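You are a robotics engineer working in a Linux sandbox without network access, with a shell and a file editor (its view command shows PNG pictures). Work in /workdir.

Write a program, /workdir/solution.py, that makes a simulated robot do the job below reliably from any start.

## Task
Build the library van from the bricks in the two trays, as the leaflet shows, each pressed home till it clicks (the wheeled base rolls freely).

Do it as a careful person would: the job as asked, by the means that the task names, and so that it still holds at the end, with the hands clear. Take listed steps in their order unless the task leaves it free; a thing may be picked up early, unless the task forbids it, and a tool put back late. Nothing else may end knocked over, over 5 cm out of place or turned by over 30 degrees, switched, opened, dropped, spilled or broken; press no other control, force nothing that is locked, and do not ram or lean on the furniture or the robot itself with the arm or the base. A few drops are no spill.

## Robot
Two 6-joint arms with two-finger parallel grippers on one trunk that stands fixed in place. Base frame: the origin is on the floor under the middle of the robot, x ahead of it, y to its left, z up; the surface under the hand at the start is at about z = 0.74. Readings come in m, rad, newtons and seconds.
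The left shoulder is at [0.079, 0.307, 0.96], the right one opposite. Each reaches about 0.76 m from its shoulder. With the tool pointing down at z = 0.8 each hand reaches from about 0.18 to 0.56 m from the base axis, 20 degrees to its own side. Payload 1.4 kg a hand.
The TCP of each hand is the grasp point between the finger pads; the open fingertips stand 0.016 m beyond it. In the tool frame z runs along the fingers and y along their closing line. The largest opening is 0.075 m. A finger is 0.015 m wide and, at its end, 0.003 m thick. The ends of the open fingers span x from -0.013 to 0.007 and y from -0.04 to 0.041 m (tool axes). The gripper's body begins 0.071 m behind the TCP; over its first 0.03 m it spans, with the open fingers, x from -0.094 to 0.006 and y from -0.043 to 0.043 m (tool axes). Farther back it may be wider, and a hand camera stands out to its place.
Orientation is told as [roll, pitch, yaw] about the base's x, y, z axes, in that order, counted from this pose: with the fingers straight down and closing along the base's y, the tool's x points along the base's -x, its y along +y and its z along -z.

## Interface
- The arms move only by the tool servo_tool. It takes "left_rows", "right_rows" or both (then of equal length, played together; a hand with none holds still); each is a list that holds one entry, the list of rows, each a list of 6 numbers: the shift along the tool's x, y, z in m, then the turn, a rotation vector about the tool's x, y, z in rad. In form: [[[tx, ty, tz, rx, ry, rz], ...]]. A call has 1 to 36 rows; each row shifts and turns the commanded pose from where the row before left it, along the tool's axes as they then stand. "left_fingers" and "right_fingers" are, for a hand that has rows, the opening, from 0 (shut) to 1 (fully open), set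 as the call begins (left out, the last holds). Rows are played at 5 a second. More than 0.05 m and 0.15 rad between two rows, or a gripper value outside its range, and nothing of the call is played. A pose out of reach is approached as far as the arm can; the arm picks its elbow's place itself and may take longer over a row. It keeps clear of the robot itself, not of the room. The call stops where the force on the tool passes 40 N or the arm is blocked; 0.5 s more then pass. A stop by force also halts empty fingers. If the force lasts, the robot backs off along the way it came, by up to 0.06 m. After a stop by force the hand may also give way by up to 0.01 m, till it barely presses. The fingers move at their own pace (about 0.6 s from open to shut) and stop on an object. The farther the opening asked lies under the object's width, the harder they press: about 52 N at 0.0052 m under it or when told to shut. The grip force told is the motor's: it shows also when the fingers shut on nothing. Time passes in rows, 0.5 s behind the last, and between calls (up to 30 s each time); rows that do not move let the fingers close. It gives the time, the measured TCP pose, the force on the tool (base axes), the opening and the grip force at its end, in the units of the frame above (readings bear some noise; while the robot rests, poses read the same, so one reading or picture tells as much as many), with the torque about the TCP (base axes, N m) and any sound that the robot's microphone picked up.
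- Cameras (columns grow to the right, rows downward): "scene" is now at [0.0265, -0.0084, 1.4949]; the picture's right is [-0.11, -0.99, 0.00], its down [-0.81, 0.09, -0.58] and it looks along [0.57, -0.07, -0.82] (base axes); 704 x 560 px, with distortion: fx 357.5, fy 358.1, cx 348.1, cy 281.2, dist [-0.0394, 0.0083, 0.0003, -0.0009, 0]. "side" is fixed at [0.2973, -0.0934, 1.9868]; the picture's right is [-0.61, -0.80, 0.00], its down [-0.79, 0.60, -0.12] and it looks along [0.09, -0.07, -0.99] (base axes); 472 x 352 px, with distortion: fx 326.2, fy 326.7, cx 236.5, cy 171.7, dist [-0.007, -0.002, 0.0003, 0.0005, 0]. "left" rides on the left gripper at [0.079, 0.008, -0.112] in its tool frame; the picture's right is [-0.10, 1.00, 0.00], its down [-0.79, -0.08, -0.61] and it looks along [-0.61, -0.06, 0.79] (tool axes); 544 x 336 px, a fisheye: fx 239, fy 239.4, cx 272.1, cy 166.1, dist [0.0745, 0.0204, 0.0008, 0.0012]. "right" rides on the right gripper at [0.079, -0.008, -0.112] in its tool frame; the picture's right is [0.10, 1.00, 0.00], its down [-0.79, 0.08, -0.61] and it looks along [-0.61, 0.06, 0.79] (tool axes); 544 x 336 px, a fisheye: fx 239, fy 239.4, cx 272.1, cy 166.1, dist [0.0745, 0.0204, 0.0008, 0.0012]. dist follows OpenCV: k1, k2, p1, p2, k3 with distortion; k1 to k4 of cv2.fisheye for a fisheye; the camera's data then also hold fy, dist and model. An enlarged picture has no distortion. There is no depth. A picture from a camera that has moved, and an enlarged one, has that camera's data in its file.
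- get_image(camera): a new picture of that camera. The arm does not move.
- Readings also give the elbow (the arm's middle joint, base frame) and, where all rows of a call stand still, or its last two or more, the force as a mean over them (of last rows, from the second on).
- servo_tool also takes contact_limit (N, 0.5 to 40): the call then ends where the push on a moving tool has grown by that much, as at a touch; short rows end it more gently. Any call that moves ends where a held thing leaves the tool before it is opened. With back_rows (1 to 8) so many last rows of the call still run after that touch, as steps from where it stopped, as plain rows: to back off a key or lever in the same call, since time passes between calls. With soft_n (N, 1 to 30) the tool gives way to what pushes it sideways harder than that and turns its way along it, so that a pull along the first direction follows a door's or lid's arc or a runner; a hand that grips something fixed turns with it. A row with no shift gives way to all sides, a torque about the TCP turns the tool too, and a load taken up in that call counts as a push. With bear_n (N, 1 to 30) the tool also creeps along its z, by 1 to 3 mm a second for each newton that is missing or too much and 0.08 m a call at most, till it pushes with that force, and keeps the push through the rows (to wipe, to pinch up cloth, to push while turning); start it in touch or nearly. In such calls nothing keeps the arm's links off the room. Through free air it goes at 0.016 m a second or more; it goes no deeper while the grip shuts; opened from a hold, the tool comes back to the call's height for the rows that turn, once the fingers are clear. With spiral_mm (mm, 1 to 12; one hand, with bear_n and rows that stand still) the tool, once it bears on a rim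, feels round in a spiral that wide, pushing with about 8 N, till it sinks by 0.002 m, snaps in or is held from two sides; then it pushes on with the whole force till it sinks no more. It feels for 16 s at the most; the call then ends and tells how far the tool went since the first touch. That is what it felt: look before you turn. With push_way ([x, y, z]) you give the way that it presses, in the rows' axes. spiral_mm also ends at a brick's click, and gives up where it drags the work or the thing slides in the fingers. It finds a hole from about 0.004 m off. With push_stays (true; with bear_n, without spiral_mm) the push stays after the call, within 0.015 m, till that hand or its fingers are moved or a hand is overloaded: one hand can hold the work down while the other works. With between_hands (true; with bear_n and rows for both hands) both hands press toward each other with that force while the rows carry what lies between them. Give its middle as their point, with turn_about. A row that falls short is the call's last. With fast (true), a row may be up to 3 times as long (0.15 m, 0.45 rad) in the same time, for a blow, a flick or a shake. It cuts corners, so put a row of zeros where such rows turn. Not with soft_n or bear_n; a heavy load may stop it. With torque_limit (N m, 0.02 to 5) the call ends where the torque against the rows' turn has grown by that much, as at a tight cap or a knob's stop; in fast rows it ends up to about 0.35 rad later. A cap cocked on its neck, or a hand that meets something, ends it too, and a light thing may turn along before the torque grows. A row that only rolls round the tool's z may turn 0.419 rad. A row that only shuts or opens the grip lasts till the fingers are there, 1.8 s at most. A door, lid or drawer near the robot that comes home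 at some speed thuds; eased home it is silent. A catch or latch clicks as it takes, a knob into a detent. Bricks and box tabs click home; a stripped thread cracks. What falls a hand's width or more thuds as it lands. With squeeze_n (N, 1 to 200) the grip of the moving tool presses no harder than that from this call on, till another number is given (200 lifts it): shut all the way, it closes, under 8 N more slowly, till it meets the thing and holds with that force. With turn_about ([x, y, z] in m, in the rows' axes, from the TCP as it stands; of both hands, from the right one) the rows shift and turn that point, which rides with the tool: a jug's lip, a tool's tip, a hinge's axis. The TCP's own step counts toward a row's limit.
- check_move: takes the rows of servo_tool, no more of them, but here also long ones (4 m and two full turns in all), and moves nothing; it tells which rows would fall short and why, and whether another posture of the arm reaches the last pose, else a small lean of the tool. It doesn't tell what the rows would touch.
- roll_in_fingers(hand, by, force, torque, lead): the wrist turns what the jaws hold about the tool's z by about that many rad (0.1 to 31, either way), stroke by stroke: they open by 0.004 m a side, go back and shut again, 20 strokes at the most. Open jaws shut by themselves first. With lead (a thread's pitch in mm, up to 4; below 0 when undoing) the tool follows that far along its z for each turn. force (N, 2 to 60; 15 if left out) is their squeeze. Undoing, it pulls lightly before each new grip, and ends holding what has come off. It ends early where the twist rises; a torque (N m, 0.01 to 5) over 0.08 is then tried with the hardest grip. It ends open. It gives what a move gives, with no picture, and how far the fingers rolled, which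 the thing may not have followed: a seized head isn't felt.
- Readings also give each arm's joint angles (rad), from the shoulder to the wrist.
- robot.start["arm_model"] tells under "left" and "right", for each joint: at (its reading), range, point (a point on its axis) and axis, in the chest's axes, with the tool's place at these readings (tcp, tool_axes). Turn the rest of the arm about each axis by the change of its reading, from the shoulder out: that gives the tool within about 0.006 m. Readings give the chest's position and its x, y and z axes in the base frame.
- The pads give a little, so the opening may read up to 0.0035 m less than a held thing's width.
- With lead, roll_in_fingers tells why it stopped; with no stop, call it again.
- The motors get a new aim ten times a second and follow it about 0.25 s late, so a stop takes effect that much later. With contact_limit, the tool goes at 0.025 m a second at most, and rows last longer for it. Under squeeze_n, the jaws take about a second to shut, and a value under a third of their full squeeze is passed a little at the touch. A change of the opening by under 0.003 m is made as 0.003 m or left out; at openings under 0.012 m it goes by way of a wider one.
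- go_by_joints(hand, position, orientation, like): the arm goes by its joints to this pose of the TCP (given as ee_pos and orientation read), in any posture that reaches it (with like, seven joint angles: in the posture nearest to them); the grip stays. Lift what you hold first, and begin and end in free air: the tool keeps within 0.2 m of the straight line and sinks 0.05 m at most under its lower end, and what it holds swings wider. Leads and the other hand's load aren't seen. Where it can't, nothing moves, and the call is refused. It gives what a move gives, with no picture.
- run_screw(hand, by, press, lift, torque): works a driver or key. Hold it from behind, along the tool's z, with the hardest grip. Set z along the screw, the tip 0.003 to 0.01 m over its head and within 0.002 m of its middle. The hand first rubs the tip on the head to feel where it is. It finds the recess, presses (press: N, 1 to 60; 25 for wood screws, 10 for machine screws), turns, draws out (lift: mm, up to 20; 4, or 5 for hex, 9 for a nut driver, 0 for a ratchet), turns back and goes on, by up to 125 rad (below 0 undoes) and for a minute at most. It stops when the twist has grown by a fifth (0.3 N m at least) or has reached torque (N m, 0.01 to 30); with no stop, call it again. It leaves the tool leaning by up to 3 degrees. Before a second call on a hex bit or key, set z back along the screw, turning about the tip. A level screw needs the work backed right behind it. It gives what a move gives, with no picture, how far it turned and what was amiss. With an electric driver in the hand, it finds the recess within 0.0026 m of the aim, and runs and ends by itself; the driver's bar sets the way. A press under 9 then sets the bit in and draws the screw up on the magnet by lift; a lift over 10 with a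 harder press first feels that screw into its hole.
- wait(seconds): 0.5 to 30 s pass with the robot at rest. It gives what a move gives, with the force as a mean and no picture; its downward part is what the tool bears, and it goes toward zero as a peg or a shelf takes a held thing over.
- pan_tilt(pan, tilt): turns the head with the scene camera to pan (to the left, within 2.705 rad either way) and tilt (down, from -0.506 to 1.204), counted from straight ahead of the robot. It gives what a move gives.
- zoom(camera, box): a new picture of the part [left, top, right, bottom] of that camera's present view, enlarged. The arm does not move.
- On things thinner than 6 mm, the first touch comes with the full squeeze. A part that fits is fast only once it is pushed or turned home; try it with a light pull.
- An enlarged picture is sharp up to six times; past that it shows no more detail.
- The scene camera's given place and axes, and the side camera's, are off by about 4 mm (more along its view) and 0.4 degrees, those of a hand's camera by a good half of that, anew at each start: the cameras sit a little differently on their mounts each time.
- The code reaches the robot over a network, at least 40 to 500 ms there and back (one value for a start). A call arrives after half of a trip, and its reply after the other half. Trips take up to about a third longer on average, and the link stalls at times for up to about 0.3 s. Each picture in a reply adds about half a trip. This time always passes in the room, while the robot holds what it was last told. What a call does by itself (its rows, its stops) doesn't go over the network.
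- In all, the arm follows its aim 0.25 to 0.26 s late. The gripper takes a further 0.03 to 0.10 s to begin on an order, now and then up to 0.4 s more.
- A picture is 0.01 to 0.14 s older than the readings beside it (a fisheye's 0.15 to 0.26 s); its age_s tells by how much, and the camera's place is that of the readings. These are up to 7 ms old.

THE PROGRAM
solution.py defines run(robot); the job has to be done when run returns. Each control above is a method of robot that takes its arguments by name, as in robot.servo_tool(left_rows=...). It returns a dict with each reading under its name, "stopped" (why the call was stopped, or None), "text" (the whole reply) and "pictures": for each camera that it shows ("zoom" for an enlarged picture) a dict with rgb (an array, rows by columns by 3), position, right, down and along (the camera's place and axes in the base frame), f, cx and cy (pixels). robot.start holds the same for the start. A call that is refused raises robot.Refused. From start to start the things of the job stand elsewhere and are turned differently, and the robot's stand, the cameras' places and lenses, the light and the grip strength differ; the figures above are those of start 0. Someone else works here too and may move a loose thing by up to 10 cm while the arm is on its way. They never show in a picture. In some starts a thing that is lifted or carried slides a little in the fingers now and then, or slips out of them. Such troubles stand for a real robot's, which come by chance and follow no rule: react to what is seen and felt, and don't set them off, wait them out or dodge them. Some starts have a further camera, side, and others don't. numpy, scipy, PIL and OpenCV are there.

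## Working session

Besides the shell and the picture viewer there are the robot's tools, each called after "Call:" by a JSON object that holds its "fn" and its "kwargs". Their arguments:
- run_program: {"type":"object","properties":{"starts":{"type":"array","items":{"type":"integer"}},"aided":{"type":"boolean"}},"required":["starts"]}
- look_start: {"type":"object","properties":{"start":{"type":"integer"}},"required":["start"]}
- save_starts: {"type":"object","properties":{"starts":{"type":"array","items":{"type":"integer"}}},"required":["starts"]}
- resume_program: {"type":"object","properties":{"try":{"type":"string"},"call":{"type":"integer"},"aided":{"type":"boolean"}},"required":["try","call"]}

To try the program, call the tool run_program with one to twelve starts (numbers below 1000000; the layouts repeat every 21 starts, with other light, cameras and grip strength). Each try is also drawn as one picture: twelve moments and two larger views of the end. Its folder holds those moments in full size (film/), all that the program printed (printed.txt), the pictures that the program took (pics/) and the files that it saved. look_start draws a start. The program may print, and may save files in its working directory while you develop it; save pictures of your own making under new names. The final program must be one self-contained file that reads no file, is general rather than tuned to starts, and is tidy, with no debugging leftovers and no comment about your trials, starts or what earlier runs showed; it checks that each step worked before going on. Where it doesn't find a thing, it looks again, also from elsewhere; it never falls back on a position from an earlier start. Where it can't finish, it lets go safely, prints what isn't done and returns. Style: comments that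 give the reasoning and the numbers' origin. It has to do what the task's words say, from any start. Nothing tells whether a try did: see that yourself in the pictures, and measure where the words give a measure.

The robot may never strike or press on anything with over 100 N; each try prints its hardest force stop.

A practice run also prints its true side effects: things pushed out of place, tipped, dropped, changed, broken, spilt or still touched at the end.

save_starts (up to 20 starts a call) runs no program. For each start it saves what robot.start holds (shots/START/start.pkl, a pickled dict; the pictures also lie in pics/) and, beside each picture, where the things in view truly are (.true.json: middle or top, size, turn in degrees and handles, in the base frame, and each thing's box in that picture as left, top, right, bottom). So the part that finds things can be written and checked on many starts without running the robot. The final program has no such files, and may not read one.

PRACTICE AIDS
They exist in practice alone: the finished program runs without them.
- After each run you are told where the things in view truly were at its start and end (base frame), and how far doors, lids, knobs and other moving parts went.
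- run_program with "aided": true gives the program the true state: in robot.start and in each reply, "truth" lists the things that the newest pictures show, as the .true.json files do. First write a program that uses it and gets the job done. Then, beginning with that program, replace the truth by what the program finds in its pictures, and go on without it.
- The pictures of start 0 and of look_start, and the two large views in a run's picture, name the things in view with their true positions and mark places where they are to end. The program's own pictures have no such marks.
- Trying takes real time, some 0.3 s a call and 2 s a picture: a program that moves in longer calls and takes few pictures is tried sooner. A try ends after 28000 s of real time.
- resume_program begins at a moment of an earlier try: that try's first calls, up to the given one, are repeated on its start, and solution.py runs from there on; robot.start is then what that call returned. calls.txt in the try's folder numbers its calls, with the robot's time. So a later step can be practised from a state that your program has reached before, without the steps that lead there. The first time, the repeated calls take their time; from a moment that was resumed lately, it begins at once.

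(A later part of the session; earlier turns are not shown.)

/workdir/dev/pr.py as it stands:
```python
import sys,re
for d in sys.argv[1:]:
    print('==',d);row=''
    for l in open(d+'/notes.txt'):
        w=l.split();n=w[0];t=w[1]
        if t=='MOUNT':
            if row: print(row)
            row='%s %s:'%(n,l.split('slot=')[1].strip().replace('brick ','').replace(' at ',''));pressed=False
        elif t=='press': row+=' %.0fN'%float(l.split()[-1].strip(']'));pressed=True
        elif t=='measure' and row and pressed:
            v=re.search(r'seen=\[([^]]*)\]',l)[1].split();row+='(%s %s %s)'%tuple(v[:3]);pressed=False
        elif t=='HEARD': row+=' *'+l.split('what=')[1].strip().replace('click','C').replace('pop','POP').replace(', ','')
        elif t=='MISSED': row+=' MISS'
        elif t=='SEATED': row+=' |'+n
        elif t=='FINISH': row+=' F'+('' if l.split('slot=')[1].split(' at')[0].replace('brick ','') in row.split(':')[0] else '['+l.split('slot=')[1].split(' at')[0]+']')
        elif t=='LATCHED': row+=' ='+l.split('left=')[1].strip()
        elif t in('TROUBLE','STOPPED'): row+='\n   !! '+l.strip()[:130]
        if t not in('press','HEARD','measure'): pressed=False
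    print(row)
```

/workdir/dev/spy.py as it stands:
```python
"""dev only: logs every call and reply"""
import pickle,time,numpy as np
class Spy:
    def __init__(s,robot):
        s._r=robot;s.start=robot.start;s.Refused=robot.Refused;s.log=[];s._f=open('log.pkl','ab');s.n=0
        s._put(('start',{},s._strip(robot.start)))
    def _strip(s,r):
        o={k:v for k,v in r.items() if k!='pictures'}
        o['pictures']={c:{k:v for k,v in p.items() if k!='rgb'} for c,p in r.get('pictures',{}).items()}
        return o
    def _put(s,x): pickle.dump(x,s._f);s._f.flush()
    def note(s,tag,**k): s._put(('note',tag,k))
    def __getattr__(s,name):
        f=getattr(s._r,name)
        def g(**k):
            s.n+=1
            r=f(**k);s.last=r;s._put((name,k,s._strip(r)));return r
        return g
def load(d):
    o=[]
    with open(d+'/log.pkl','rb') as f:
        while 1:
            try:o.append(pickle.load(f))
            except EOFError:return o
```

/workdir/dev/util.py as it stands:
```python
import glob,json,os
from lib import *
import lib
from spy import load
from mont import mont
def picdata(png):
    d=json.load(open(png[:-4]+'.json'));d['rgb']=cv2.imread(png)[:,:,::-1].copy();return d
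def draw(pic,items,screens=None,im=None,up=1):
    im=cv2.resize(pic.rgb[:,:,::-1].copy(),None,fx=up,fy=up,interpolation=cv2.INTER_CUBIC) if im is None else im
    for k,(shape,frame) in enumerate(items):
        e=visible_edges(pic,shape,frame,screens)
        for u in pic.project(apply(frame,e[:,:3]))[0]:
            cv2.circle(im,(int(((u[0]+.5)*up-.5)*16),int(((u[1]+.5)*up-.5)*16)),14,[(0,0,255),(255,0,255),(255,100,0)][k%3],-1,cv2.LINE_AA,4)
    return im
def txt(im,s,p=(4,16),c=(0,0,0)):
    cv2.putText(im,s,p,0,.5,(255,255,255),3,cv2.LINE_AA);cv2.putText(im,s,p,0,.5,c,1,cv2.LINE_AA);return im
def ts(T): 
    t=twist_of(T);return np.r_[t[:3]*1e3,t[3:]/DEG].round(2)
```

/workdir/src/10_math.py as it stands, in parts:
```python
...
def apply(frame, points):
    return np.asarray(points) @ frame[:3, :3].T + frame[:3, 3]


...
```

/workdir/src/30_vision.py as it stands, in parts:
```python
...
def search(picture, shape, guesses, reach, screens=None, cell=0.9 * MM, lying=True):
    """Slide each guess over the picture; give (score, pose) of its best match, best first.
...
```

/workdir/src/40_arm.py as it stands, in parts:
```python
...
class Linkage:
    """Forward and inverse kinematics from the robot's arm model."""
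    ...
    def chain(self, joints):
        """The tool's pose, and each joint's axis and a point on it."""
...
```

```bash
cd /workdir/dev && cat > t5.py <<'E'
from lib import *
import pickle,collections,re
D=pickle.load(open('/workdir/runs/026_start3/probe.pkl','rb'))
st=pickle.load(open('/workdir/shots/3/start.pkl','rb'))
L={h:Linkage(st,h) for h in('left','right')}
rows=[]
for h,T,q,t in D:
    s=1 if h=='right' else -1
    tool,ax,pts=L[h].chain(q)
    bad='short' in t
    if bad or s*q[0]>1.0:
        rows.append((s*q[0],h[0],'BAD' if bad else '',T[:3,3]*(1,s,1),q[1:],re.findall(r'short by ([\d.]+)',t),pts[2],pts[3]))
for r in sorted(rows,key=lambda r:r[0]): print('%.2f'%r[0],r[1],'%3s'%r[2],r[3],r[4].round(2),r[5][:1])
print(L['right'].points,L['right'].limits)
E
python t5.py
```

```text
-1.24 l BAD [0.264 0.207 0.76 ] [1.29 0.64 1.06 1.98 1.2 ] ['0.058']
-1.23 l BAD [0.227 0.045 0.82 ] [ 0.59  1.71  0.84  1.57 -1.35] ['0.014']
-1.17 l BAD [0.226 0.018 0.82 ] [ 0.59  1.71  0.84  1.57 -0.74] ['0.008']
-1.13 l BAD [ 0.226 -0.03   0.76 ] [ 0.59  2.02  0.54  1.57 -0.88] ['0.032']
-1.12 l BAD [0.275 0.08  0.76 ] [0.94 1.34 1.02 1.98 1.96] ['0.004']
-1.02 r BAD [ 0.22  -0.408  0.76 ] [0.33 2.6  0.31 1.33 1.18] ['0.014']
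-0.96 l BAD [ 0.252 -0.162  0.76 ] [ 0.45  2.38  0.42  1.81 -1.14] ['0.018']
-0.88 l BAD [ 0.222 -0.141  0.76 ] [ 0.16  2.71 -0.02  1.9   0.82] ['0.006']
-0.87 l BAD [ 0.208 -0.187  0.82 ] [-0.05  2.56  0.63  1.57 -1.16] ['0.022']
-0.77 r BAD [ 0.23 -0.44  0.76] [ 0.12  2.78 -0.12  1.32 -0.58] ['0.003']
-0.50 r BAD [ 0.213 -0.386  0.9  ] [-0.63  2.59  0.75  1.59  0.04] ['0.017']
-0.47 r BAD [ 0.201 -0.422  0.76 ] [ 0.16  2.71  0.27  1.57 -1.46] ['0.024']
-0.47 l BAD [ 0.208 -0.287  0.9  ] [-0.97  2.74  0.87  2.08  0.73] ['0.016']
-0.35 r BAD [ 0.212 -0.401  0.76 ] [ 0.16  2.71  0.27  1.57 -1.38] ['0.012']
-0.33 r BAD [ 0.224 -0.267  0.76 ] [0.15 2.89 0.1  1.31 1.57] ['0.005']
-0.29 r BAD [ 0.303 -0.387  0.82 ] [-0.19  2.83 -0.19  1.7   0.16] ['0.009']
-0.15 r BAD [ 0.232 -0.317  0.76 ] [-0.07  2.99 -0.2   1.44 -0.28] ['0.012']
0.32 l BAD [ 0.228 -0.267  0.76 ] [0.22 2.78 0.2  1.32 1.35] ['0.009']
0.45 r BAD [ 0.219 -0.213  0.9  ] [-0.59  2.57  0.74  1.45 -0.26] ['0.017']
0.59 l BAD [ 0.221 -0.444  0.76 ] [0.19 2.66 0.19 1.99 1.31] ['0.006']
0.63 r BAD [ 0.223 -0.098  0.76 ] [ 0.51  2.25  0.67  0.92 -2.02] ['0.005']
0.64 r BAD [ 0.247 -0.267  0.76 ] [ 0.22  2.79  0.14  1.83 -1.57] ['0.024']
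0.65 l BAD [ 0.247 -0.359  0.76 ] [ 0.09  2.95 -0.24  0.95 -1.02] ['0.014']
0.72 r BAD [ 0.273 -0.151  0.76 ] [0.31 2.48 0.24 1.99 1.29] ['0.026']
0.85 l BAD [ 0.224 -0.437  0.76 ] [0.31 2.49 0.34 1.57 0.86] ['0.005']
0.91 r BAD [ 0.209 -0.141  0.76 ] [ 0.35  2.42  0.37  1.57 -0.49] ['0.022']
0.93 r BAD [ 0.202 -0.183  0.76 ] [ 0.14  2.74  0.26  1.57 -1.57] ['0.007']
0.96 r BAD [ 0.273 -0.032  0.76 ] [0.46 2.24 0.11 1.87 0.72] ['0.045']
1.00 r     [0.226 0.034 0.76 ] [0.71 1.78 0.65 1.57 1.16] []
1.00 r     [0.328 0.079 0.76 ] [ 1.14  0.95  1.05  1.57 -0.49] []
1.01 l     [ 0.303 -0.598  0.76 ] [1.03 1.25 1.08 1.43 0.55] []
1.01 r BAD [ 0.22  -0.207  0.76 ] [ 0.22  2.79  0.15  1.83 -1.52] ['0.006']
1.01 r     [0.255 0.061 0.9  ] [0.71 1.17 1.25 1.57 0.68] []
1.01 r     [0.314 0.057 0.9  ] [0.52 1.49 0.86 1.91 0.86] []
1.01 r     [0.236 0.039 0.82 ] [ 0.6   1.69  0.94  1.14 -1.77] []
1.02 r     [0.311 0.033 0.82 ] [ 0.75  1.44  0.95  1.57 -1.11] []
1.02 r     [0.242 0.078 0.76 ] [0.77 1.67 0.7  1.57 1.78] []
1.02 r     [0.341 0.133 0.9  ] [0.79 1.05 0.91 1.76 0.42] []
1.02 r     [ 0.213 -0.19   0.9  ] [-0.3   2.44  1.05  2.27  1.65] []
1.03 r     [0.323 0.103 0.82 ] [ 1.24  0.51  1.39  1.57 -0.41] []
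1.03 r     [ 0.262 -0.034  0.76 ] [ 0.62  1.96  0.56  1.57 -1.03] []
1.04 r     [0.282 0.016 0.82 ] [ 0.69  1.55  0.91  1.57 -0.73] []
1.05 l     [ 0.242 -0.612  0.76 ] [0.76 1.69 0.69 1.57 0.02] []
1.05 r BAD [ 0.238 -0.08   0.76 ] [ 0.28  2.74 -0.45  1.99  0.56] ['0.017']
1.06 r     [0.226 0.072 0.76 ] [0.84 1.54 0.76 1.57 1.01] []
1.06 r     [0.324 0.229 0.76 ] [ 1.07  1.21  0.21  1.33 -0.3 ] []
1.06 r     [0.277 0.151 0.9  ] [ 0.98  0.68  1.41  1.14 -1.4 ] []
1.06 r     [0.306 0.193 0.82 ] [ 1.15  0.7   1.02  1.23 -0.88] []
1.07 r     [0.327 0.104 0.82 ] [ 1.03  0.92  1.19  1.57 -1.25] []
1.07 r BAD [ 0.214 -0.02   0.76 ] [ 0.64  1.91  0.58  1.57 -0.05] ['0.011']
1.08 r     [0.308 0.035 0.76 ] [ 1.1   1.11  1.12  1.75 -0.75] []
1.08 r BAD [ 0.241 -0.137  0.76 ] [ 0.41  2.45  0.34  1.83 -1.34] ['0.012']
1.09 l     [ 0.28  -0.543  0.82 ] [0.46 2.   0.73 1.31 1.36] []
1.09 r     [0.357 0.247 0.76 ] [1.19 0.96 0.3  1.69 0.14] []
1.10 r     [0.242 0.07  0.82 ] [ 0.35  2.23 -0.14  1.53 -0.05] []
1.10 r     [0.242 0.013 0.9  ] [ 0.53  1.47  1.14  1.57 -0.5 ] []
1.10 r BAD [0.237 0.117 0.76 ] [ 0.92  1.38  0.86  1.13 -1.59] ['0.014']
1.11 r     [0.303 0.085 0.76 ] [ 0.94  1.34  0.86  1.57 -1.46] []
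1.11 r BAD [ 0.247 -0.022  0.76 ] [ 0.53  2.13  0.49  1.57 -1.85] ['0.036']
1.12 r     [0.241 0.058 0.82 ] [ 0.79  1.37  0.98  1.57 -0.12] []
1.12 r     [0.245 0.141 0.82 ] [ 0.83  1.29  0.86  1.16 -1.18] []
1.12 r     [0.325 0.18  0.76 ] [1.25 0.72 0.96 1.96 1.07] []
1.12 r BAD [ 0.21  -0.053  0.76 ] [ 0.53  2.12  0.49  1.57 -0.64] ['0.029']
1.12 r     [0.266 0.028 0.82 ] [ 0.57  1.75  0.82  1.57 -1.63] []
1.12 r BAD [0.236 0.127 0.76 ] [ 0.83  1.55  0.52  1.2  -0.98] ['0.017']
1.13 r     [0.26  0.186 0.76 ] [ 1.12  0.98  0.85  1.17 -1.11] []
1.13 r     [ 0.207 -0.089  0.9  ] [ 0.03  2.12  0.99  1.57 -1.27] []
1.13 r     [0.288 0.078 0.9  ] [ 0.67  1.25  1.22  1.57 -1.7 ] []
1.13 l BAD [ 0.218 -0.439  0.76 ] [0.32 2.61 0.26 1.31 1.38] ['0.009']
1.14 r     [0.26  0.094 0.76 ] [ 1.04  1.15  0.95  1.57 -0.4 ] []
1.15 r BAD [ 0.228 -0.034  0.76 ] [ 0.49  2.19  0.46  1.57 -1.67] ['0.016']
1.15 r     [0.277 0.064 0.9  ] [0.29 1.91 0.4  2.02 0.62] []
1.15 r BAD [0.277 0.113 0.76 ] [0.98 1.26 0.92 2.01 1.61] ['0.031']
1.16 r     [0.319 0.121 0.9  ] [0.77 1.13 1.03 2.24 1.24] []
1.17 r     [0.283 0.137 0.76 ] [ 1.23  0.77  1.14  1.57 -0.91] []
1.17 r     [0.263 0.185 0.82 ] [ 0.88  1.22  0.6   1.55 -0.05] []
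1.17 r     [0.284 0.12  0.76 ] [ 1.04  1.15  0.95  1.57 -1.39] []
1.17 r     [ 0.231 -0.016  0.9  ] [ 0.6   1.43  1.33  1.71 -0.57] []
1.18 r BAD [0.284 0.05  0.76 ] [0.75 1.78 0.5  2.26 1.38] ['0.048']
1.18 r     [0.228 0.135 0.82 ] [ 0.66  1.61  0.47  1.41 -0.35] []
1.18 r     [0.269 0.093 0.9  ] [ 0.71  1.19  1.25  1.57 -1.58] []
1.18 r     [0.303 0.133 0.9  ] [0.63 1.38 0.7  2.14 0.87] []
1.19 r     [0.237 0.143 0.76 ] [ 1.27  0.7   1.18  1.57 -0.01] []
1.21 r     [0.228 0.069 0.82 ] [0.54 1.8  0.59 1.95 1.03] []
1.21 r     [0.259 0.123 0.9  ] [ 0.97  0.71  1.46  1.57 -1.04] []
1.21 r BAD [0.23  0.143 0.76 ] [ 0.69  1.97 -0.22  1.61  0.05] ['0.012']
1.22 r BAD [0.226 0.023 0.82 ] [ 0.49  1.87  0.78  1.57 -1.6 ] ['0.01']
1.22 r     [0.282 0.058 0.76 ] [ 0.77  1.76  0.56  1.83 -1.76] []
1.22 l     [ 0.223 -0.617  0.76 ] [0.63 1.93 0.58 1.57 1.42] []
1.22 r     [0.318 0.239 0.82 ] [1.21 0.64 0.83 2.12 0.82] []
1.23 r BAD [ 0.2   -0.093  0.82 ] [-0.09  2.69  0.12  2.15  0.89] ['0.029']
1.23 r BAD [0.258 0.064 0.82 ] [ 0.96  1.13  1.23  1.77 -0.83] ['0.012']
1.24 r     [0.222 0.107 0.9  ] [ 0.89  0.86  1.39  1.57 -0.46] []
1.26 r     [ 0.207 -0.115  0.9  ] [-0.03  2.25  0.98  1.83 -1.34] []
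1.28 r BAD [0.227 0.195 0.76 ] [1.   1.25 0.53 1.81 0.56] ['0.07']
1.32 r BAD [0.253 0.164 0.76 ] [1.34 0.6  1.38 2.25 1.86] ['0.071']
1.35 r BAD [0.251 0.172 0.82 ] [ 1.28  0.5   1.42  1.83 -1.34] ['0.036']
1.38 r BAD [0.221 0.093 0.82 ] [ 0.8   1.43  0.98  1.83 -1.34] ['0.044']
[[ 0.06  -0.3    0.919]
 [ 0.075 -0.287  0.96 ]
 [ 0.102 -0.266  1.222]
 [ 0.294 -0.107  1.26 ]
 [ 0.325 -0.082  1.187]
 [ 0.295 -0.107  1.151]] [[-2.583  3.019]
 [-1.536  2.059]
 [ 0.035  3.054]
 [-1.536  1.536]
 [ 0.035  3.107]
 [-2.059  2.059]]
```

```bash
cd /workdir && ls runs/025_start7 runs/025_start7/film | head -40; ls start0/pics
```

```text
runs/025_start7:
calls.txt
ck
film
film.png
fits
keep.pkl
log.pkl
notes.txt
pics
printed.txt
solution.py

runs/025_start7/film:
00_0s.png
01_23s.png
02_47s.png
03_81s.png
04_109s.png
05_150s.png
06_191s.png
07_241s.png
08_310s.png
09_410s.png
10_511s.png
11_627s.png
000_left.json
000_left.png
000_right.json
000_right.png
000_scene.json
000_scene.png
000_side.json
000_side.png
```

View /workdir/start0/pics/000_side.png

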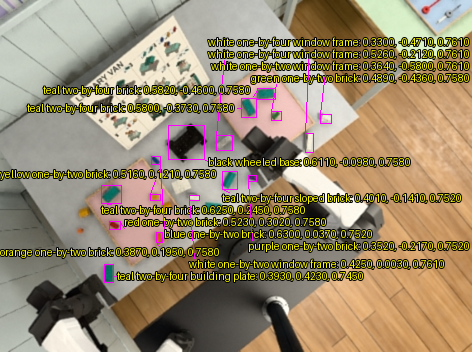

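```bash
cd /workdir/dev && cat > t5.py <<'E'
from lib import *
import pickle,collections,re
D=pickle.load(open('/workdir/runs/026_start3/probe.pkl','rb'))
st=pickle.load(open('/workdir/shots/3/start.pkl','rb'))
L={h:Linkage(st,h) for h in('left','right')}
S=[]
for h,T,q,t in D:
    s=1 if h=='right' else -1
    tool,ax,pts=L[h].chain(q)
    bad='short' in t
    m=re.findall(r'short by ([\d.]+)',t); last=re.search(r'short: row ([\d, ]+)',t)
    S.append(dict(h=h,bad=bad,q=q*np.r_[s,1,1,1,s,s],T=T,cam=apply(T,[0.085,0,-0.12]),fl=apply(T,[-0.094,0,-0.085]),w3=pts[3],w4=pts[4],wr=apply(T,L[h].wrist_in_tool),el=pts[2],sh=pts[1],by=float(m[0]) if m else 0,rows=last and last[1],s=s))
print(L['right'].wrist_in_tool)
f=lambda v,s:' '.join('%6.3f'%x for x in v*(1,s,1))
for d in sorted(S,key=lambda d:d['cam'][0])[:70]:
    print('BAD' if d['bad'] else '   ',d['h'][0],'%.3f'%d['by'],'cam',f(d['cam'],d['s']),'wr',f(d['wr'],d['s']),'q %.2f %.2f'%(d['q'][0],d['q'][2]),d['rows'] or '')
print()
for d in sorted(S,key=lambda d:d['cam'][0])[70:]:
  if d['bad']:  print('BAD' if d['bad'] else '   ',d['h'][0],'%.3f'%d['by'],'cam',f(d['cam'],d['s']),'wr',f(d['wr'],d['s']),'fl',f(d['fl'],d['s']),'q %.2f %.2f'%(d['q'][0],d['q'][2]),d['rows'] or '')
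E
python t5.py
```

```text
[-0.044 -0.    -0.166]
BAD r 0.029 cam  0.061 -0.122  0.857 wr  0.129 -0.108  0.976 q 1.23 2.69 12 
BAD l 0.016 cam  0.077 -0.233  0.937 wr  0.141 -0.259  1.056 q -0.47 2.74 10, 11, 12 
    l 0.000 cam  0.092  0.009  0.937 wr  0.155 -0.018  1.056 q -1.25 2.00 
    r 0.000 cam  0.092 -0.492  0.797 wr  0.158 -0.512  0.916 q -1.14 2.67 
BAD l 0.006 cam  0.095 -0.142  0.833 wr  0.192 -0.141  0.929 q -0.88 2.71 10, 11, 12 
    r 0.000 cam  0.096 -0.109  0.937 wr  0.153 -0.149  1.056 q 1.02 2.44 
    r 0.000 cam  0.101  0.052  0.893 wr  0.198  0.064  0.989 q 1.21 1.80 
BAD r 0.003 cam  0.104 -0.422  0.833 wr  0.200 -0.436  0.929 q -0.77 2.78 10, 11, 12 
BAD r 0.017 cam  0.104 -0.319  0.973 wr  0.188 -0.370  1.069 q -0.50 2.59 11, 12 
BAD r 0.017 cam  0.106 -0.131  0.797 wr  0.170 -0.107  0.916 q 1.05 2.74 10, 11, 12 
BAD r 0.012 cam  0.106 -0.336  0.833 wr  0.202 -0.322  0.929 q -0.15 2.99 10, 11, 12 
BAD l 0.014 cam  0.121 -0.425  0.797 wr  0.182 -0.393  0.916 q 0.65 2.95 10, 11, 12 
BAD r 0.017 cam  0.124 -0.299  0.973 wr  0.197 -0.234  1.069 q 0.45 2.57 12 
    l 0.000 cam  0.126 -0.256  0.880 wr  0.254 -0.265  0.926 q -0.18 2.66 
BAD r 0.071 cam  0.127  0.229  0.797 wr  0.188  0.197  0.916 q 1.32 0.60 12 
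BAD r 0.070 cam  0.127  0.115  0.833 wr  0.203  0.176  0.929 q 1.28 1.25 12 
    l 0.000 cam  0.128 -0.587  1.020 wr  0.254 -0.560  1.066 q 0.93 1.87 
    l 0.000 cam  0.133 -0.382  0.940 wr  0.248 -0.323  0.986 q 0.12 2.60 
    r 0.000 cam  0.134 -0.452  0.940 wr  0.250 -0.508  0.986 q -0.83 2.23 
BAD l 0.058 cam  0.136  0.206  0.833 wr  0.233  0.207  0.929 q -1.24 0.64 12 
    r 0.000 cam  0.140 -0.573  0.940 wr  0.267 -0.596  0.986 q -0.96 1.86 
    r 0.000 cam  0.141  0.067  0.880 wr  0.270  0.074  0.926 q 1.06 1.54 
    l 0.000 cam  0.142  0.021  0.937 wr  0.191  0.070  1.056 q -1.23 1.83 
    r 0.000 cam  0.142  0.047  0.880 wr  0.270  0.027  0.926 q 1.00 1.78 
    r 0.000 cam  0.144 -0.639  1.020 wr  0.260 -0.583  1.066 q -0.96 1.76 
BAD r 0.048 cam  0.146  0.085  0.797 wr  0.213  0.068  0.916 q 1.18 1.78 12 
    r 0.000 cam  0.146  0.008  0.937 wr  0.210  0.036  1.056 q 1.15 1.91 
    l 0.000 cam  0.147  0.007  1.020 wr  0.268  0.051  1.066 q -1.04 1.43 
BAD r 0.045 cam  0.148 -0.057  0.833 wr  0.244 -0.038  0.929 q 0.96 2.24 12 
    r 0.000 cam  0.152 -0.516  0.958 wr  0.286 -0.537  0.969 q -0.81 1.98 
    r 0.000 cam  0.153 -0.308  0.937 wr  0.222 -0.304  1.056 q -0.03 2.67 
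BAD r 0.024 cam  0.154 -0.493  0.880 wr  0.226 -0.385  0.926 q -0.47 2.71 12 
    r 0.000 cam  0.158  0.036  1.020 wr  0.258 -0.046  1.066 q 0.91 1.88 
    r 0.000 cam  0.158  0.018  0.893 wr  0.215 -0.061  0.989 q 1.00 2.16 
    r 0.000 cam  0.159 -0.185  1.020 wr  0.281 -0.226  1.066 q 0.32 2.24 
    l 0.000 cam  0.159  0.010  0.940 wr  0.285 -0.016  0.986 q -0.90 1.85 
    r 0.000 cam  0.162 -0.023  1.020 wr  0.265 -0.101  1.066 q 0.77 2.04 
BAD r 0.031 cam  0.163  0.170  0.833 wr  0.250  0.127  0.929 q 1.15 1.26 12 
    r 0.000 cam  0.163 -0.288  1.020 wr  0.274 -0.223  1.066 q 0.35 2.26 
    r 0.000 cam  0.163  0.107  0.937 wr  0.231  0.120  1.056 q 1.18 1.38 
    r 0.000 cam  0.166 -0.502  0.880 wr  0.289 -0.463  0.926 q -0.62 2.31 
    l 0.000 cam  0.167 -0.606  1.020 wr  0.296 -0.612  1.066 q 0.92 1.53 
BAD r 0.026 cam  0.167 -0.080  0.833 wr  0.248 -0.134  0.929 q 0.72 2.48 12 
    l 0.000 cam  0.169 -0.632  0.833 wr  0.223 -0.551  0.929 q 1.00 2.16 
BAD r 0.012 cam  0.169 -0.474  0.880 wr  0.235 -0.363  0.926 q -0.35 2.71 12 
    r 0.000 cam  0.171 -0.637  0.797 wr  0.231 -0.602  0.916 q -1.06 2.00 
BAD r 0.012 cam  0.172  0.013  0.797 wr  0.200  0.077  0.916 q 1.21 1.97 12 
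    r 0.000 cam  0.174  0.068  0.880 wr  0.285  0.002  0.926 q 0.93 1.84 
    r 0.000 cam  0.175  0.034  1.020 wr  0.297  0.076  1.066 q 1.01 1.17 
BAD r 0.011 cam  0.177 -0.097  0.880 wr  0.233  0.020  0.926 q 1.07 1.91 12 
    r 0.000 cam  0.177 -0.570  0.940 wr  0.285 -0.640  0.986 q -0.99 1.60 
    r 0.000 cam  0.178 -0.467  0.880 wr  0.249 -0.575  0.926 q -0.97 2.06 
    r 0.000 cam  0.178 -0.093  1.020 wr  0.276 -0.009  1.066 q 0.93 1.69 
BAD r 0.009 cam  0.178 -0.320  0.857 wr  0.239 -0.353  0.976 q -0.29 2.83 12 
    r 0.000 cam  0.178  0.142  0.937 wr  0.247  0.132  1.056 q 1.16 1.13 
    r 0.000 cam  0.178  0.040  0.880 wr  0.287 -0.030  0.926 q 0.87 1.97 
    l 0.000 cam  0.179  0.111  0.940 wr  0.288  0.042  0.986 q -0.98 1.59 
    r 0.000 cam  0.180 -0.378  0.880 wr  0.294 -0.318  0.926 q -0.08 2.51 
    r 0.000 cam  0.180  0.136  0.880 wr  0.274  0.048  0.926 q 1.02 1.67 
    r 0.000 cam  0.181  0.002  0.797 wr  0.248 -0.012  0.916 q 0.99 2.12 
    r 0.000 cam  0.181  0.200  0.857 wr  0.248  0.219  0.976 q 1.22 0.64 
    r 0.000 cam  0.182 -0.334  0.973 wr  0.256 -0.396  1.069 q -0.46 2.40 
    r 0.000 cam  0.182 -0.514  0.857 wr  0.250 -0.503  0.976 q -0.82 2.41 
    l 0.000 cam  0.183  0.076  0.797 wr  0.235  0.122  0.916 q -1.18 1.66 
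    l 0.000 cam  0.183 -0.471  0.958 wr  0.267 -0.363  0.969 q 0.30 2.50 
    r 0.000 cam  0.184 -0.331  1.038 wr  0.233 -0.203  1.049 q 0.51 2.36 
    l 0.000 cam  0.185  0.042  1.038 wr  0.314 -0.001  1.049 q -0.87 1.53 
    l 0.000 cam  0.186 -0.511  0.937 wr  0.255 -0.516  1.056 q 0.84 2.23 
BAD l 0.004 cam  0.186  0.172  0.833 wr  0.254  0.102  0.929 q -1.12 1.34 12 
    r 0.000 cam  0.186  0.044  0.973 wr  0.283  0.054  1.069 q 1.01 1.49 

BAD r 0.022 cam  0.195 -0.225  0.880 wr  0.216 -0.098  0.926 fl  0.224 -0.049  0.845 q 0.91 2.42 12 
BAD r 0.029 cam  0.225 -0.137  0.880 wr  0.202 -0.010  0.926 fl  0.192  0.039  0.845 q 1.12 2.12 12 
BAD l 0.009 cam  0.233 -0.216  0.898 wr  0.220 -0.352  0.909 fl  0.217 -0.379  0.818 q 0.32 2.78 12 
BAD l 0.005 cam  0.236 -0.353  0.880 wr  0.218 -0.480  0.926 fl  0.211 -0.530  0.845 q 0.85 2.49 12 
BAD r 0.005 cam  0.241 -0.218  0.898 wr  0.196 -0.347  0.909 fl  0.187 -0.373  0.818 q -0.33 2.89 11, 12 
BAD l 0.022 cam  0.245 -0.263  0.940 wr  0.189 -0.148  0.986 fl  0.167 -0.103  0.905 q -0.87 2.56 12 
BAD r 0.014 cam  0.250 -0.367  0.898 wr  0.169 -0.476  0.909 fl  0.153 -0.498  0.818 q -1.02 2.60 11, 12 
BAD l 0.008 cam  0.255 -0.063  0.940 wr  0.212  0.059  0.986 fl  0.195  0.106  0.905 q -1.17 1.71 12 
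BAD l 0.009 cam  0.259 -0.409  0.898 wr  0.149 -0.489  0.909 fl  0.127 -0.505  0.818 q 1.13 2.61 11, 12 
BAD r 0.006 cam  0.261 -0.237  0.898 wr  0.150 -0.158  0.909 fl  0.128 -0.142  0.818 q 1.01 2.79 10, 11, 12 
BAD l 0.032 cam  0.262 -0.107  0.880 wr  0.207  0.010  0.926 fl  0.186  0.055  0.845 q -1.13 2.02 12 
BAD l 0.006 cam  0.265 -0.325  0.833 wr  0.231 -0.416  0.929 fl  0.204 -0.491  0.877 q 0.59 2.66 12 
BAD r 0.044 cam  0.268  0.073  0.958 wr  0.143  0.127  0.969 fl  0.118  0.138  0.878 q 1.38 1.43 12 
BAD r 0.007 cam  0.271 -0.234  0.880 wr  0.167 -0.157  0.926 fl  0.127 -0.127  0.845 q 0.93 2.74 10, 11, 12 
BAD r 0.024 cam  0.278 -0.307  0.898 wr  0.196 -0.198  0.909 fl  0.179 -0.176  0.818 q 0.64 2.79 12 
BAD l 0.018 cam  0.279 -0.206  0.898 wr  0.208 -0.089  0.909 fl  0.194 -0.065  0.818 q -0.96 2.38 12 
BAD r 0.012 cam  0.279 -0.170  0.898 wr  0.176 -0.081  0.909 fl  0.155 -0.064  0.818 q 1.08 2.45 11, 12 
BAD r 0.012 cam  0.283  0.019  0.958 wr  0.217  0.139  0.969 fl  0.204  0.162  0.878 q 1.23 1.13 12 
BAD r 0.036 cam  0.298  0.150  0.958 wr  0.174  0.208  0.969 fl  0.149  0.220  0.878 q 1.35 0.50 12 
BAD l 0.014 cam  0.299  0.000  0.940 wr  0.189  0.068  0.986 fl  0.147  0.095  0.905 q -1.23 1.71 12 
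BAD r 0.017 cam  0.305  0.020  0.833 wr  0.252  0.101  0.929 fl  0.209  0.168  0.877 q 1.12 1.55 12 
BAD r 0.010 cam  0.307 -0.005  0.940 wr  0.185  0.037  0.986 fl  0.137  0.053  0.905 q 1.22 1.87 12 
BAD r 0.016 cam  0.308 -0.061  0.880 wr  0.186 -0.020  0.926 fl  0.139 -0.004  0.845 q 1.15 2.19 11, 12 
BAD r 0.036 cam  0.331 -0.038  0.880 wr  0.204 -0.013  0.926 fl  0.155 -0.004  0.845 q 1.11 2.13 12 
BAD r 0.005 cam  0.341 -0.177  0.797 wr  0.283 -0.138  0.916 fl  0.208 -0.088  0.886 q 0.63 2.25 12 
BAD r 0.014 cam  0.352  0.061  0.833 wr  0.264  0.104  0.929 fl  0.193  0.138  0.877 q 1.10 1.38 12 
```

```bash
cd /workdir/dev && cat > t5.py <<'E'
from lib import *
import pickle,collections,re
D=pickle.load(open('/workdir/runs/026_start3/probe.pkl','rb'))
st=pickle.load(open('/workdir/shots/3/start.pkl','rb'))
L={h:Linkage(st,h) for h in('left','right')}
T=np.array([d[1] for d in D]);Q=np.array([d[2] for d in D]);bad=np.array(['short' in d[3] for d in D])
by=np.array([float((re.findall(r'short by ([\d.]+)',d[3])+[0])[0]) for d in D])
best=[]
def pts(p): return T[:,:3,:3]@np.array(p)+T[:,:3,3]
cam=pts([0.1,0,-0.11]);
for flx,flz in itertools.product((-.09,-.06,-.03),(-.07,-.03,0.0)):
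  P=[cam,pts([flx,0,flz]),pts([0,0,0.016])]
  for Z in(.76,.78,.8,.82,.84):
   for X in(.08,.1,.12,.14,.16,.18):
    for Y in (.2,.3,.4,.5):
      d=np.min([np.linalg.norm(np.maximum(np.c_[p[:,0]-X,np.abs(p[:,1])-Y,p[:,2]-Z],0),axis=1) for p in P],0)
      for e in(2.4,2.5,2.55):
        ok=(Q[:,0]<1.2)&(Q[:,2]<e)
        need=d[ok&bad].max()
        best.append((int(((d<=need)&ok&~bad).sum()+(~ok&~bad).sum()),flx,flz,Z,X,Y,e,need))
for b in sorted(best)[:12]: print(b)
ok=(Q[:,0]<1.2)&(Q[:,2]<2.5);print((~ok&~bad).sum(),(ok&bad).sum())
for i in np.flatnonzero(ok&bad): print(D[i][0][0],T[i,:3,3],'cam',cam[i],Q[i,[0,2]],by[i])
E
python t5.py; cd ..; grep -h -o '"middle": \[[^]]*\]' shots/*/pics/*scene.true.json 2>/dev/null | head -2; ls shots/3 shots/3/pics
```

```text
(34, -0.06, 0.0, 0.78, 0.16, 0.5, 2.55, np.float64(0.062346185498891926))
(35, -0.09, -0.07, 0.76, 0.16, 0.4, 2.55, np.float64(0.07963300192813696))
(35, -0.06, -0.07, 0.76, 0.16, 0.4, 2.55, np.float64(0.07963300192813696))
(35, -0.03, -0.03, 0.76, 0.16, 0.4, 2.55, np.float64(0.07963300192813696))
(35, -0.03, -0.03, 0.76, 0.18, 0.4, 2.55, np.float64(0.06392560506612657))
(35, -0.03, 0.0, 0.76, 0.16, 0.4, 2.55, np.float64(0.07963300192813696))
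(36, -0.09, 0.0, 0.76, 0.12, 0.5, 2.55, np.float64(0.09708760038984734))
(36, -0.06, -0.07, 0.76, 0.12, 0.4, 2.55, np.float64(0.11511419991521128))
(36, -0.06, -0.07, 0.76, 0.14, 0.4, 2.55, np.float64(0.09693475645558174))
(36, -0.06, -0.03, 0.76, 0.16, 0.4, 2.55, np.float64(0.07963300192813696))
(36, -0.06, 0.0, 0.76, 0.12, 0.5, 2.55, np.float64(0.1051435210562739))
(36, -0.06, 0.0, 0.76, 0.14, 0.4, 2.55, np.float64(0.09158224577865427))
33 18
r [0.237 0.117 0.76 ] cam [0.36  0.057 0.817] [1.102 1.377] 0.014
r [ 0.273 -0.032  0.76 ] cam [ 0.139 -0.059  0.817] [0.959 2.241] 0.045
r [ 0.273 -0.151  0.76 ] cam [ 0.159 -0.075  0.817] [0.722 2.476] 0.026
r [ 0.214 -0.02   0.76 ] cam [ 0.17 -0.11  0.87] [1.075 1.915] 0.011
r [ 0.209 -0.141  0.76 ] cam [ 0.192 -0.24   0.87 ] [0.913 2.422] 0.022
r [ 0.21  -0.053  0.76 ] cam [ 0.228 -0.152  0.87 ] [1.117 2.117] 0.029
r [0.236 0.127 0.76 ] cam [0.31  0.012 0.817] [1.124 1.549] 0.017
r [ 0.223 -0.098  0.76 ] cam [ 0.345 -0.18   0.78 ] [0.626 2.247] 0.005
r [ 0.247 -0.022  0.76 ] cam [ 0.345 -0.04   0.87 ] [1.105 2.125] 0.036
r [ 0.228 -0.034  0.76 ] cam [ 0.323 -0.066  0.87 ] [1.148 2.189] 0.016
r [0.277 0.113 0.76 ] cam [0.154 0.174 0.817] [1.152 1.26 ] 0.031
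r [0.284 0.05  0.76 ] cam [0.141 0.087 0.78 ] [1.177 1.778] 0.048
r [ 0.241 -0.137  0.76 ] cam [ 0.292 -0.182  0.892] [1.084 2.447] 0.012
l [ 0.275 -0.08   0.76 ] cam [ 0.18  -0.179  0.817] [1.121 1.34 ] 0.004
l [0.224 0.437 0.76 ] cam [0.238 0.338 0.87 ] [-0.853  2.489] 0.005
l [0.226 0.03  0.76 ] cam [0.268 0.121 0.87 ] [1.128 2.018] 0.032
l [0.252 0.162 0.76 ] cam [0.287 0.22  0.892] [0.959 2.385] 0.018
l [ 0.226 -0.018  0.82 ] cam [0.26  0.077 0.93 ] [1.171 1.709] 0.008
shots/3:
pics
start.pkl

shots/3/pics:
000_left.json
000_left.png
000_left.true.json
000_right.json
000_right.png
000_right.true.json
000_scene.json
000_scene.png
000_scene.true.json
000_side.json
000_side.png
000_side.true.json
```

```bash
cd /workdir && cat > dev/bias.py <<'E'
import sys,re,numpy as np
for d in sys.argv[1:]:
    print('==',d);slot=''
    for l in open(d+'/notes.txt'):
        if ' MOUNT ' in l: slot=l.split('slot=')[1].strip();miss=0
        if ' MISSED ' in l: miss+=1
        if ' SEATED ' in l:
            g=lambda k:np.array(re.search(k+r'=\[([^]]*)\]',l)[1].split(),float)
            s,v,p=g('seen'),g('view'),g('spot');v/=np.linalg.norm(v)
            print('%-34s along %5.2f across %5.2f z %5.2f  spot %5.2f %5.2f miss %d'%(slot,s[:2]@v,s[:2]@(v[1],-v[0]),s[2],p@v,p@(v[1],-v[0]),miss))
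E
python dev/bias.py runs/025_start3 runs/025_start7 runs/024_start3 2>&1 | cut -c1-110
python - <<'E'
import sys;sys.path.insert(0,'/workdir/dev')
from spy import load
import collections
L=load('/workdir/runs/025_start3')
print(collections.Counter((n,'heard' in r and bool(r['heard'])) for n,k,r in L if n not in('note',)))
E
```

```text
== runs/025_start3
teal brick 2x4 at (-2, 1)          along -0.20 across  0.20 z  0.10  spot -0.20 -0.14 miss 0
teal brick 2x4 at (-2, -1)         along -0.10 across -0.00 z  0.20  spot  0.04 -0.03 miss 0
teal brick 2x4 at (1, 0)           along -0.20 across  0.10 z  0.30  spot  0.01  0.16 miss 0
teal slope 2x4 at (3, 0)           along -0.20 across -0.00 z -0.20  spot  0.05 -0.02 miss 0
red brick 1x2 at (-2.5, 0)         along -0.30 across -0.10 z  0.10  spot -0.00 -0.07 miss 0
yellow brick 1x2 at (-1.5, 0)      along -0.40 across -0.00 z -0.10  spot  0.06  0.15 miss 0
blue brick 1x2 at (-0.5, 0)        along -0.10 across -0.00 z -0.20  spot -0.00  0.03 miss 0
green brick 1x2 at (-2.5, 0)       along -1.10 across  0.10 z -1.00  spot -0.44 -0.10 miss 1
purple brick 1x2 at (-1.5, 0)      along -0.30 across -0.10 z -0.10  spot  0.08  0.05 miss 0
orange brick 1x2 at (-0.5, 0)      along -0.10 across -0.00 z  0.00  spot -0.02 -0.04 miss 0
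white window 1x2 at (1, 1.5)       along -0.40 across  0.20 z -0.40  spot -0.09 -0.06 miss 0
white window 1x2 at (1, -1.5)      along -0.40 across -0.10 z  0.10  spot  0.16  0.10 miss 0
white window 1x4 at (-3.5, 0)      along -0.40 across -0.10 z  0.10  spot  0.14 -0.12 miss 0
white window 1x4 at (2.5, 0)       along -0.30 across -0.10 z -0.40  spot -0.18 -0.08 miss 0
== runs/025_start7
teal brick 2x4 at (-2, 1)          along -0.40 across  0.10 z -0.50  spot  0.08 -0.19 miss 0
teal brick 2x4 at (-2, -1)         along -0.10 across  0.00 z  0.30  spot -0.29  0.03 miss 0
teal brick 2x4 at (1, 0)           along -0.20 across  0.10 z  0.20  spot -0.20  0.14 miss 0
teal slope 2x4 at (3, 0)           along -0.40 across -0.10 z -0.10  spot -0.11 -0.17 miss 0
red brick 1x2 at (-2.5, 0)         along -0.20 across -0.10 z  0.00  spot -0.28  0.05 miss 0
== runs/024_start3
Counter({('servo_tool', False): 599, ('zoom', False): 410, ('servo_tool', True): 16, ('pan_tilt', False): 3, ('start', False): 1, ('get_image', False): 1})
```

```bash
cd /workdir && awk '/MOUNT slot=green/{f=1} f&&/measure|MISS|SEATED|land/{print} /SEATED/&&f{exit}' runs/025_start3/notes.txt | cut -c1-150
```

```text
492 measure seen=[-6.3 -2.6 21.1 -0.2 2.1 1.2] scores=[0.466 0.517] van=[-2.3 -0.7 0.9 -0.1 -0.0 -0.5] force=[1.4 0.5 -0.5]
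494 measure seen=[-6.1 -2.8 9.5 -0.2 2.1 1.2] scores=[0.461 0.52] van=[0.1 0.8 -0.3 0.1 -0.0 0.0] force=[0.7 -0.9 0]
494   land at at=[-3.9 -3.5 3.8 -0.5 1.2 1.2] promise=4.29e-22
496 measure seen=[-2.4 0.2 8.7 0.7 1.1 0.1] scores=[0.475 0.513] van=[-0.5 -0.4 -0.3 -0.0 0.1 -0.1] force=[0.9 -0.2 -0.2]
496   land at at=[-0.5 -0.3 3.8 0.5 0.3 0.1] promise=0.229
498 measure seen=[-3.0 0.8 8.6 0.9 1.2 0.1] scores=[0.476 0.51] van=[0.7 -0.1 0.2 -0.0 0.0 0.1] force=[1.1 -0.2 0.1]
498   land at at=[-1.2 0.2 3.8 0.7 0.4 0.1] promise=0.00171
500 measure seen=[-3.4 0.9 8.6 0.9 1.2 0.0] scores=[0.471 0.509] van=[-0.0 -0.1 -0.1 -0.0 -0.0 0.0] force=[1.6 0.8 -0.9]
500   land at at=[-1.6 0.3 3.8 0.7 0.4 0.0] promise=0.00018
502 measure seen=[-3.0 0.8 8.6 0.9 1.1 -0.0] scores=[0.495 0.514] van=[0.0 0.0 0.1 -0.0 0.0 0.0] force=[2.9 1.1 -1.3]
502   land at at=[-1.1 0.2 3.8 0.7 0.3 -0.0] promise=0.00252
504 measure seen=[-2.2 0.5 8.6 0.8 0.9 -0.0] scores=[0.472 0.51] van=[0.0 0.0 -0.0 0.0 -0.0 -0.0] force=[2.2 0.7 -1]
504   land at at=[-0.3 0.0 3.8 0.6 0.1 -0.0] promise=0.599
506 measure seen=[-2.3 0.5 8.7 0.8 0.9 -0.0] scores=[0.482 0.517] van=[0.0 0.1 -0.0 0.0 0.0 0.0] force=[2.2 0.4 -0.5]
506   land at at=[-0.4 -0.0 3.8 0.6 0.1 -0.0] promise=0.556
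508 measure seen=[-0.7 0.2 8.6 0.7 0.6 -0.1] scores=[0.489 0.507] van=[0.1 0.3 0.0 0.1 -0.0 -0.0] force=[0.2 -0.5 -0.5]
508   land at at=[1.1 -0.3 3.8 0.5 -0.2 -0.1] promise=0.00225
510 measure seen=[-1.3 0.3 8.6 0.8 0.7 -0.1] scores=[0.488 0.509] van=[-0.1 -0.2 -0.1 -0.0 0.0 0.0] force=[1.9 0.6 -0.8]
510   land at at=[0.5 -0.2 3.8 0.6 -0.1 -0.1] promise=0.199
512 measure seen=[-2.4 0.6 8.7 0.9 0.9 -0.1] scores=[0.474 0.508] van=[0.8 0.1 0.1 0.0 -0.0 0.1] force=[-0.2 -0.2 -0.2]
512   land at at=[-0.6 0.1 3.8 0.7 0.1 -0.1] promise=0.174
514 measure seen=[-1.5 0.4 8.6 0.8 0.6 -0.1] scores=[0.495 0.502] van=[-0.0 0.0 -0.1 0.0 -0.0 -0.0] force=[0.6 -0.1 -0.8]
514   land at at=[0.4 -0.2 3.8 0.6 -0.2 -0.1] promise=0.435
516 measure seen=[-1.3 0.3 8.6 0.8 0.6 -0.1] scores=[0.494 0.501] van=[0.1 0.0 0.1 0.0 0.0 0.0] force=[-0.3 0.1 -1.5]
516   land at at=[0.6 -0.2 3.8 0.6 -0.2 -0.1] promise=0.136
518 measure seen=[-0.0 0.0 8.6 0.7 0.3 -0.1] scores=[0.48 0.499] van=[-0.1 -0.3 -0.0 -0.1 0.0 -0.0] force=[1.5 0.3 -0.6]
518   land at at=[1.9 -0.5 3.8 0.5 -0.5 -0.1] promise=2.09e-05
520 measure seen=[-1.8 0.4 8.6 0.8 0.7 -0.1] scores=[0.485 0.504] van=[-0.0 0.0 -0.1 0.0 -0.0 0.0] force=[-0.5 0.9 -1.3]
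520   land at at=[0.1 -0.1 3.8 0.6 -0.1 -0.1] promise=0.922
523 measure seen=[0.4 -0.1 3.3 0.5 -0.2 -0.1] scores=[0.499 0.501] van=[-0.7 0.6 -1.0 0.2 0.2 -0.0] force=[-1.3 0.2 9.8]
525 MISSED spot=[0.122 -0.0977]
527 measure seen=[-2.6 0.7 10.8 0.8 1.0 -0.2] scores=[0.468 0.506] van=[0.3 0.6 0.2 0.0 -0.0 0.0] force=[1.9 0.5 0.5]
527   land at at=[0.1 -0.1 3.8 0.5 -0.2 -0.2] promise=0.806
529 measure seen=[-2.5 1.2 10.7 0.9 0.9 -0.2] scores=[0.468 0.512] van=[1.2 -0.3 0.4 -0.1 -0.2 0.0] force=[0.9 -0.4 0.3]
529   land at at=[0.1 0.4 3.8 0.6 -0.2 -0.2] promise=0.839
532 measure seen=[-0.1 1.1 -1.0 0.7 -0.3 0.0] scores=[0.485 0.502] van=[-0.7 0.0 -0.1 0.1 0.2 -0.3] force=[-0.6 -0.5 8.4]
535 measure seen=[-0.1 1.1 -1.0 0.7 -0.3 0.0] scores=[0.486 0.51] van=[0.2 -0.4 0.2 -0.1 0.0 -0.0] force=[-0.5 -0.1 0.3]
535 SEATED seen=[-0.1 1.1 -1.0 0.7 -0.3 0.0] spot=[0.103 0.437] view=[-3.77e-05 -1]
```

```bash
cd /workdir && python dev/pr.py runs/025_start3 runs/025_start7 | cut -c1-200
```

```text
== runs/025_start3
60 teal 2x4(-2, 1): *C 27N(0.2 -0.2 0.1) |83 =0
102 teal 2x4(-2, -1): 28N(-0.1 0.1 0.1) |119 F *C 29N =0
163 teal 2x4(1, 0): 26N(0.1 -0.1 0.4) |203 F *C 29N =0
243 teal slope 2x4(3, 0): *C 27N(0.2 0.2 -0.1) |280 =0
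311 red 1x2(-2.5, 0): 8N(-0.2 0.0 0.1) |338 F *C 11N =0
381 yellow 1x2(-1.5, 0): 9N(0.0 -0.3 0.1) |405 F *C 11N =0
449 blue 1x2(-0.5, 0): *C 9N(-0.0 -0.2 -0.2) |475 =0
486 green 1x2(-2.5, 0): 10N(0.4 -0.1 3.3) MISS *C 8N(-0.1 1.1 -1.0) |535 =0
599 purple 1x2(-1.5, 0): 10N(-0.1 -0.3 -0.1) |624 F *C 10N =0
663 orange 1x2(-0.5, 0): 10N(0.0 -0.2 -0.1) |685 F *C 11N =0
708 white window 1x2(1, 1.5): *C 10N(0.3 0.2 -0.4) |725 =0 *POP
736 white window 1x2(1, -1.5): 9N(-0.1 -0.4 0.1) |758 F *C 10N 21N 32N F 11N 23N 32N F 11N 23N 32N F *C 11N =0
821 white window 1x4(-3.5, 0): 15N(0.1 0.4 0.1) |864 F *C 18N =0
905 white window 1x4(2.5, 0):
   !! 915 TROUBLE what=the white window 1x4 or the van is not where it was
943 white window 1x4(2.5, 0): *C 15N(-0.1 -0.3 -0.4) |967 =0
   !! 989 TROUBLE what=the right hand does not get to the teal plate 2x4
   !! 1025 TROUBLE what=the right hand does not get to the teal plate 2x4
   !! 1026 TROUBLE what=the right arm does not reach that far
   !! 1027 TROUBLE what=the right arm does not reach that far
== runs/025_start7
79 teal 2x4(-2, 1): *C 24N(-0.4 -0.1 -0.4) |98 =0
111 teal 2x4(-2, -1): 26N(0.0 -0.1 0.4) |137 F *C 26N =0
180 teal 2x4(1, 0): 25N(0.1 -0.1 0.4) |199 F *C 26N =0
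242 teal slope 2x4(3, 0): *C 24N(0.3 0.0 0.1) |285 =0
315 red 1x2(-2.5, 0): 9N(-0.1 0.1 0.2) |344 F *C 11N =0
   !! 360 TROUBLE what=the left arm does not reach that far
   !! 361 TROUBLE what=the left arm does not reach that far
   !! 362 TROUBLE what=the left arm does not reach that far
   !! 363 TROUBLE what=the left arm does not reach that far
```

```bash
cd /workdir/dev && cat s2.py; echo ------; cat s3.py; echo -----; cat t2.py | head -30
```

```text
import sys,time,pickle,collections; sys.path.insert(0,'/workdir/dev')
from util import *
W=[Part(s.colour,s.kind) for st in LEAFLET for s in st]
ims=[]
for d in sys.argv[1:]:
    t=time.time();s=int(d.split('start')[1])%21
    fu=Furniture(picdata(sorted(glob.glob(f'{d}/pics/*_scene.png'))[1]))
    Z=[picdata(f) for f in sorted(glob.glob(f'{d}/pics/*_zoom.png'))[:8]]
    pic=Picture(stitch(Z));O=Overview(pic,fu)
    P=O.find([Part('black','base')]);P+=O.find(W)
    c=collections.Counter(map(str,P));w=collections.Counter(map(str,W));w['black base']=1
    th={}
    for f in glob.glob(f'shots/{s}/pics/*.true.json'):
        for t_ in json.load(open(f))['things']: th[(t_['name'],tuple(t_['centre']))]=t_
    e=np.array([min((p.middle-t['centre'] for p in P),key=np.linalg.norm) for t in th.values()])*1e3
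    print(d,'%.1fs'%(time.time()-t),'missing',dict(w-c),' '.join('%s%s:%.2f/%d'%(p.colour[0],p.kind[0]+p.kind[-3::2],p.score,p.evidence) for p in P if p.colour in('white','black') or p.evidence<25),'err',e.mean(0).round(1),abs(e-e.mean(0)).max(0).round(1))
    im=draw(pic,[(p.shape,p.frame) for p in P])
    for T,h in fu.trays: cv2.polylines(im,[pic.project(apply(T,[(a*h[0],b*h[1],TRAY_RIM_TOP) for a,b in((1,1),(1,-1),(-1,-1),(-1,1))]))[0].astype(np.int32)],True,(255,0,0))
    cv2.polylines(im,[pic.project(np.c_[fu.leaflet,[.74,.74]])[0].astype(np.int32),pic.project(np.array([(fu.front,y,.74) for y in(-.5,.5)]))[0].astype(np.int32)],False,(255,0,0),2)
    ims.append(im[150:1000,150:2350])
mont(ims,2,'dev/m1.png',.45 if len(ims)>2 else .8)
------
import sys; sys.path.insert(0,'/workdir/dev')
from util import *
ims=[]
for s in range(20):
    d=picdata(glob.glob(f'shots/{s}/pics/*scene.png')[0]) if s not in(0,1,3,5,6,8) else picdata(sorted(glob.glob(f'runs/005_start{s}/pics/*_scene.png'))[1])
    x,y=np.meshgrid(np.arange(.9,.18,-.004),np.arange(.85,-.85,-.004),indexing='ij')
    local=apply(inverse(camera_pose(d)),np.dstack([x,y,np.full_like(x,TABLE)]))
    im=cv2.remap(d['rgb'][:,:,::-1].copy(),lens_pixels(d,local).astype(np.float32),None,cv2.INTER_LINEAR)
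    fu=Furniture(d);px=lambda P:np.array([((.85-y)/.004,(.9-x)/.004) for x,y in P]).astype(np.int32)
    cv2.polylines(im,[px([(.8,fu.sides[0]),(fu.front,fu.sides[0]),(fu.front,fu.sides[1]),(.8,fu.sides[1])])]+([px(fu.leaflet)] if fu.leaflet is not None else []),False,(0,0,255))
    for T,h in fu.trays: cv2.polylines(im,[px(apply(T,[(a*h[0],b*h[1],TRAY_RIM_TOP) for a,b in((1,1),(1,-1),(-1,-1),(-1,1))])[:,:2])],True,(255,0,0))
    ims.append(txt(im,str(s)))
mont(ims,4,'dev/m2.png')
-----
import sys;sys.path.insert(0,'/workdir/dev')
from lib import *
import pickle,json,glob
def keeps(d):
    with open(d+'/keep.pkl','rb') as f:
        while 1:
            try: yield pickle.load(f)
            except EOFError: return
from spy import load
def pic(d,L,n,camera):
    data=dict(L[n][2]['pictures']['zoom']);data['rgb']=cv2.imread(f'{d}/pics/{PIC[d][n]}')[:,:,::-1].copy()
    return Picture(data,camera)
PIC={}
def index(d):
    L=load(d);fs=sorted([f for f in os.listdir(d+'/pics') if f.endswith('zoom.png')],key=lambda f:int(f.split('_')[0]))
    ns=[i for i,x in enumerate(L) if x[0]=='zoom'];PIC[d]=dict(zip(ns,fs));return L
import os
def van_at(d,count):
    for f in sorted(glob.glob(d+'/ck/*.pkl')):
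        S=pickle.load(open(f,'rb'))
        if len(S['mounted'])==count:
            v=SHAPES['base']
            for i in S['mounted']: s=[s for st in LEAFLET for s in st][i];v=v.joined(SHAPES[s.kind],s.frame)
            return v
if __name__=='__main__':
  for d in sys.argv[1:]:
    L=index(d);K=[k for k in keeps(d) if k['tag']=='measure'];last={}
    for k in K: last[k['keep'][1]]=k
    for c,k in last.items():
        kind,_,sf,tool,op=k['keep'];P=pic(d,L,k['n'],k['camera']);pf,vf=k['frames'];van=van_at(d,c)
```

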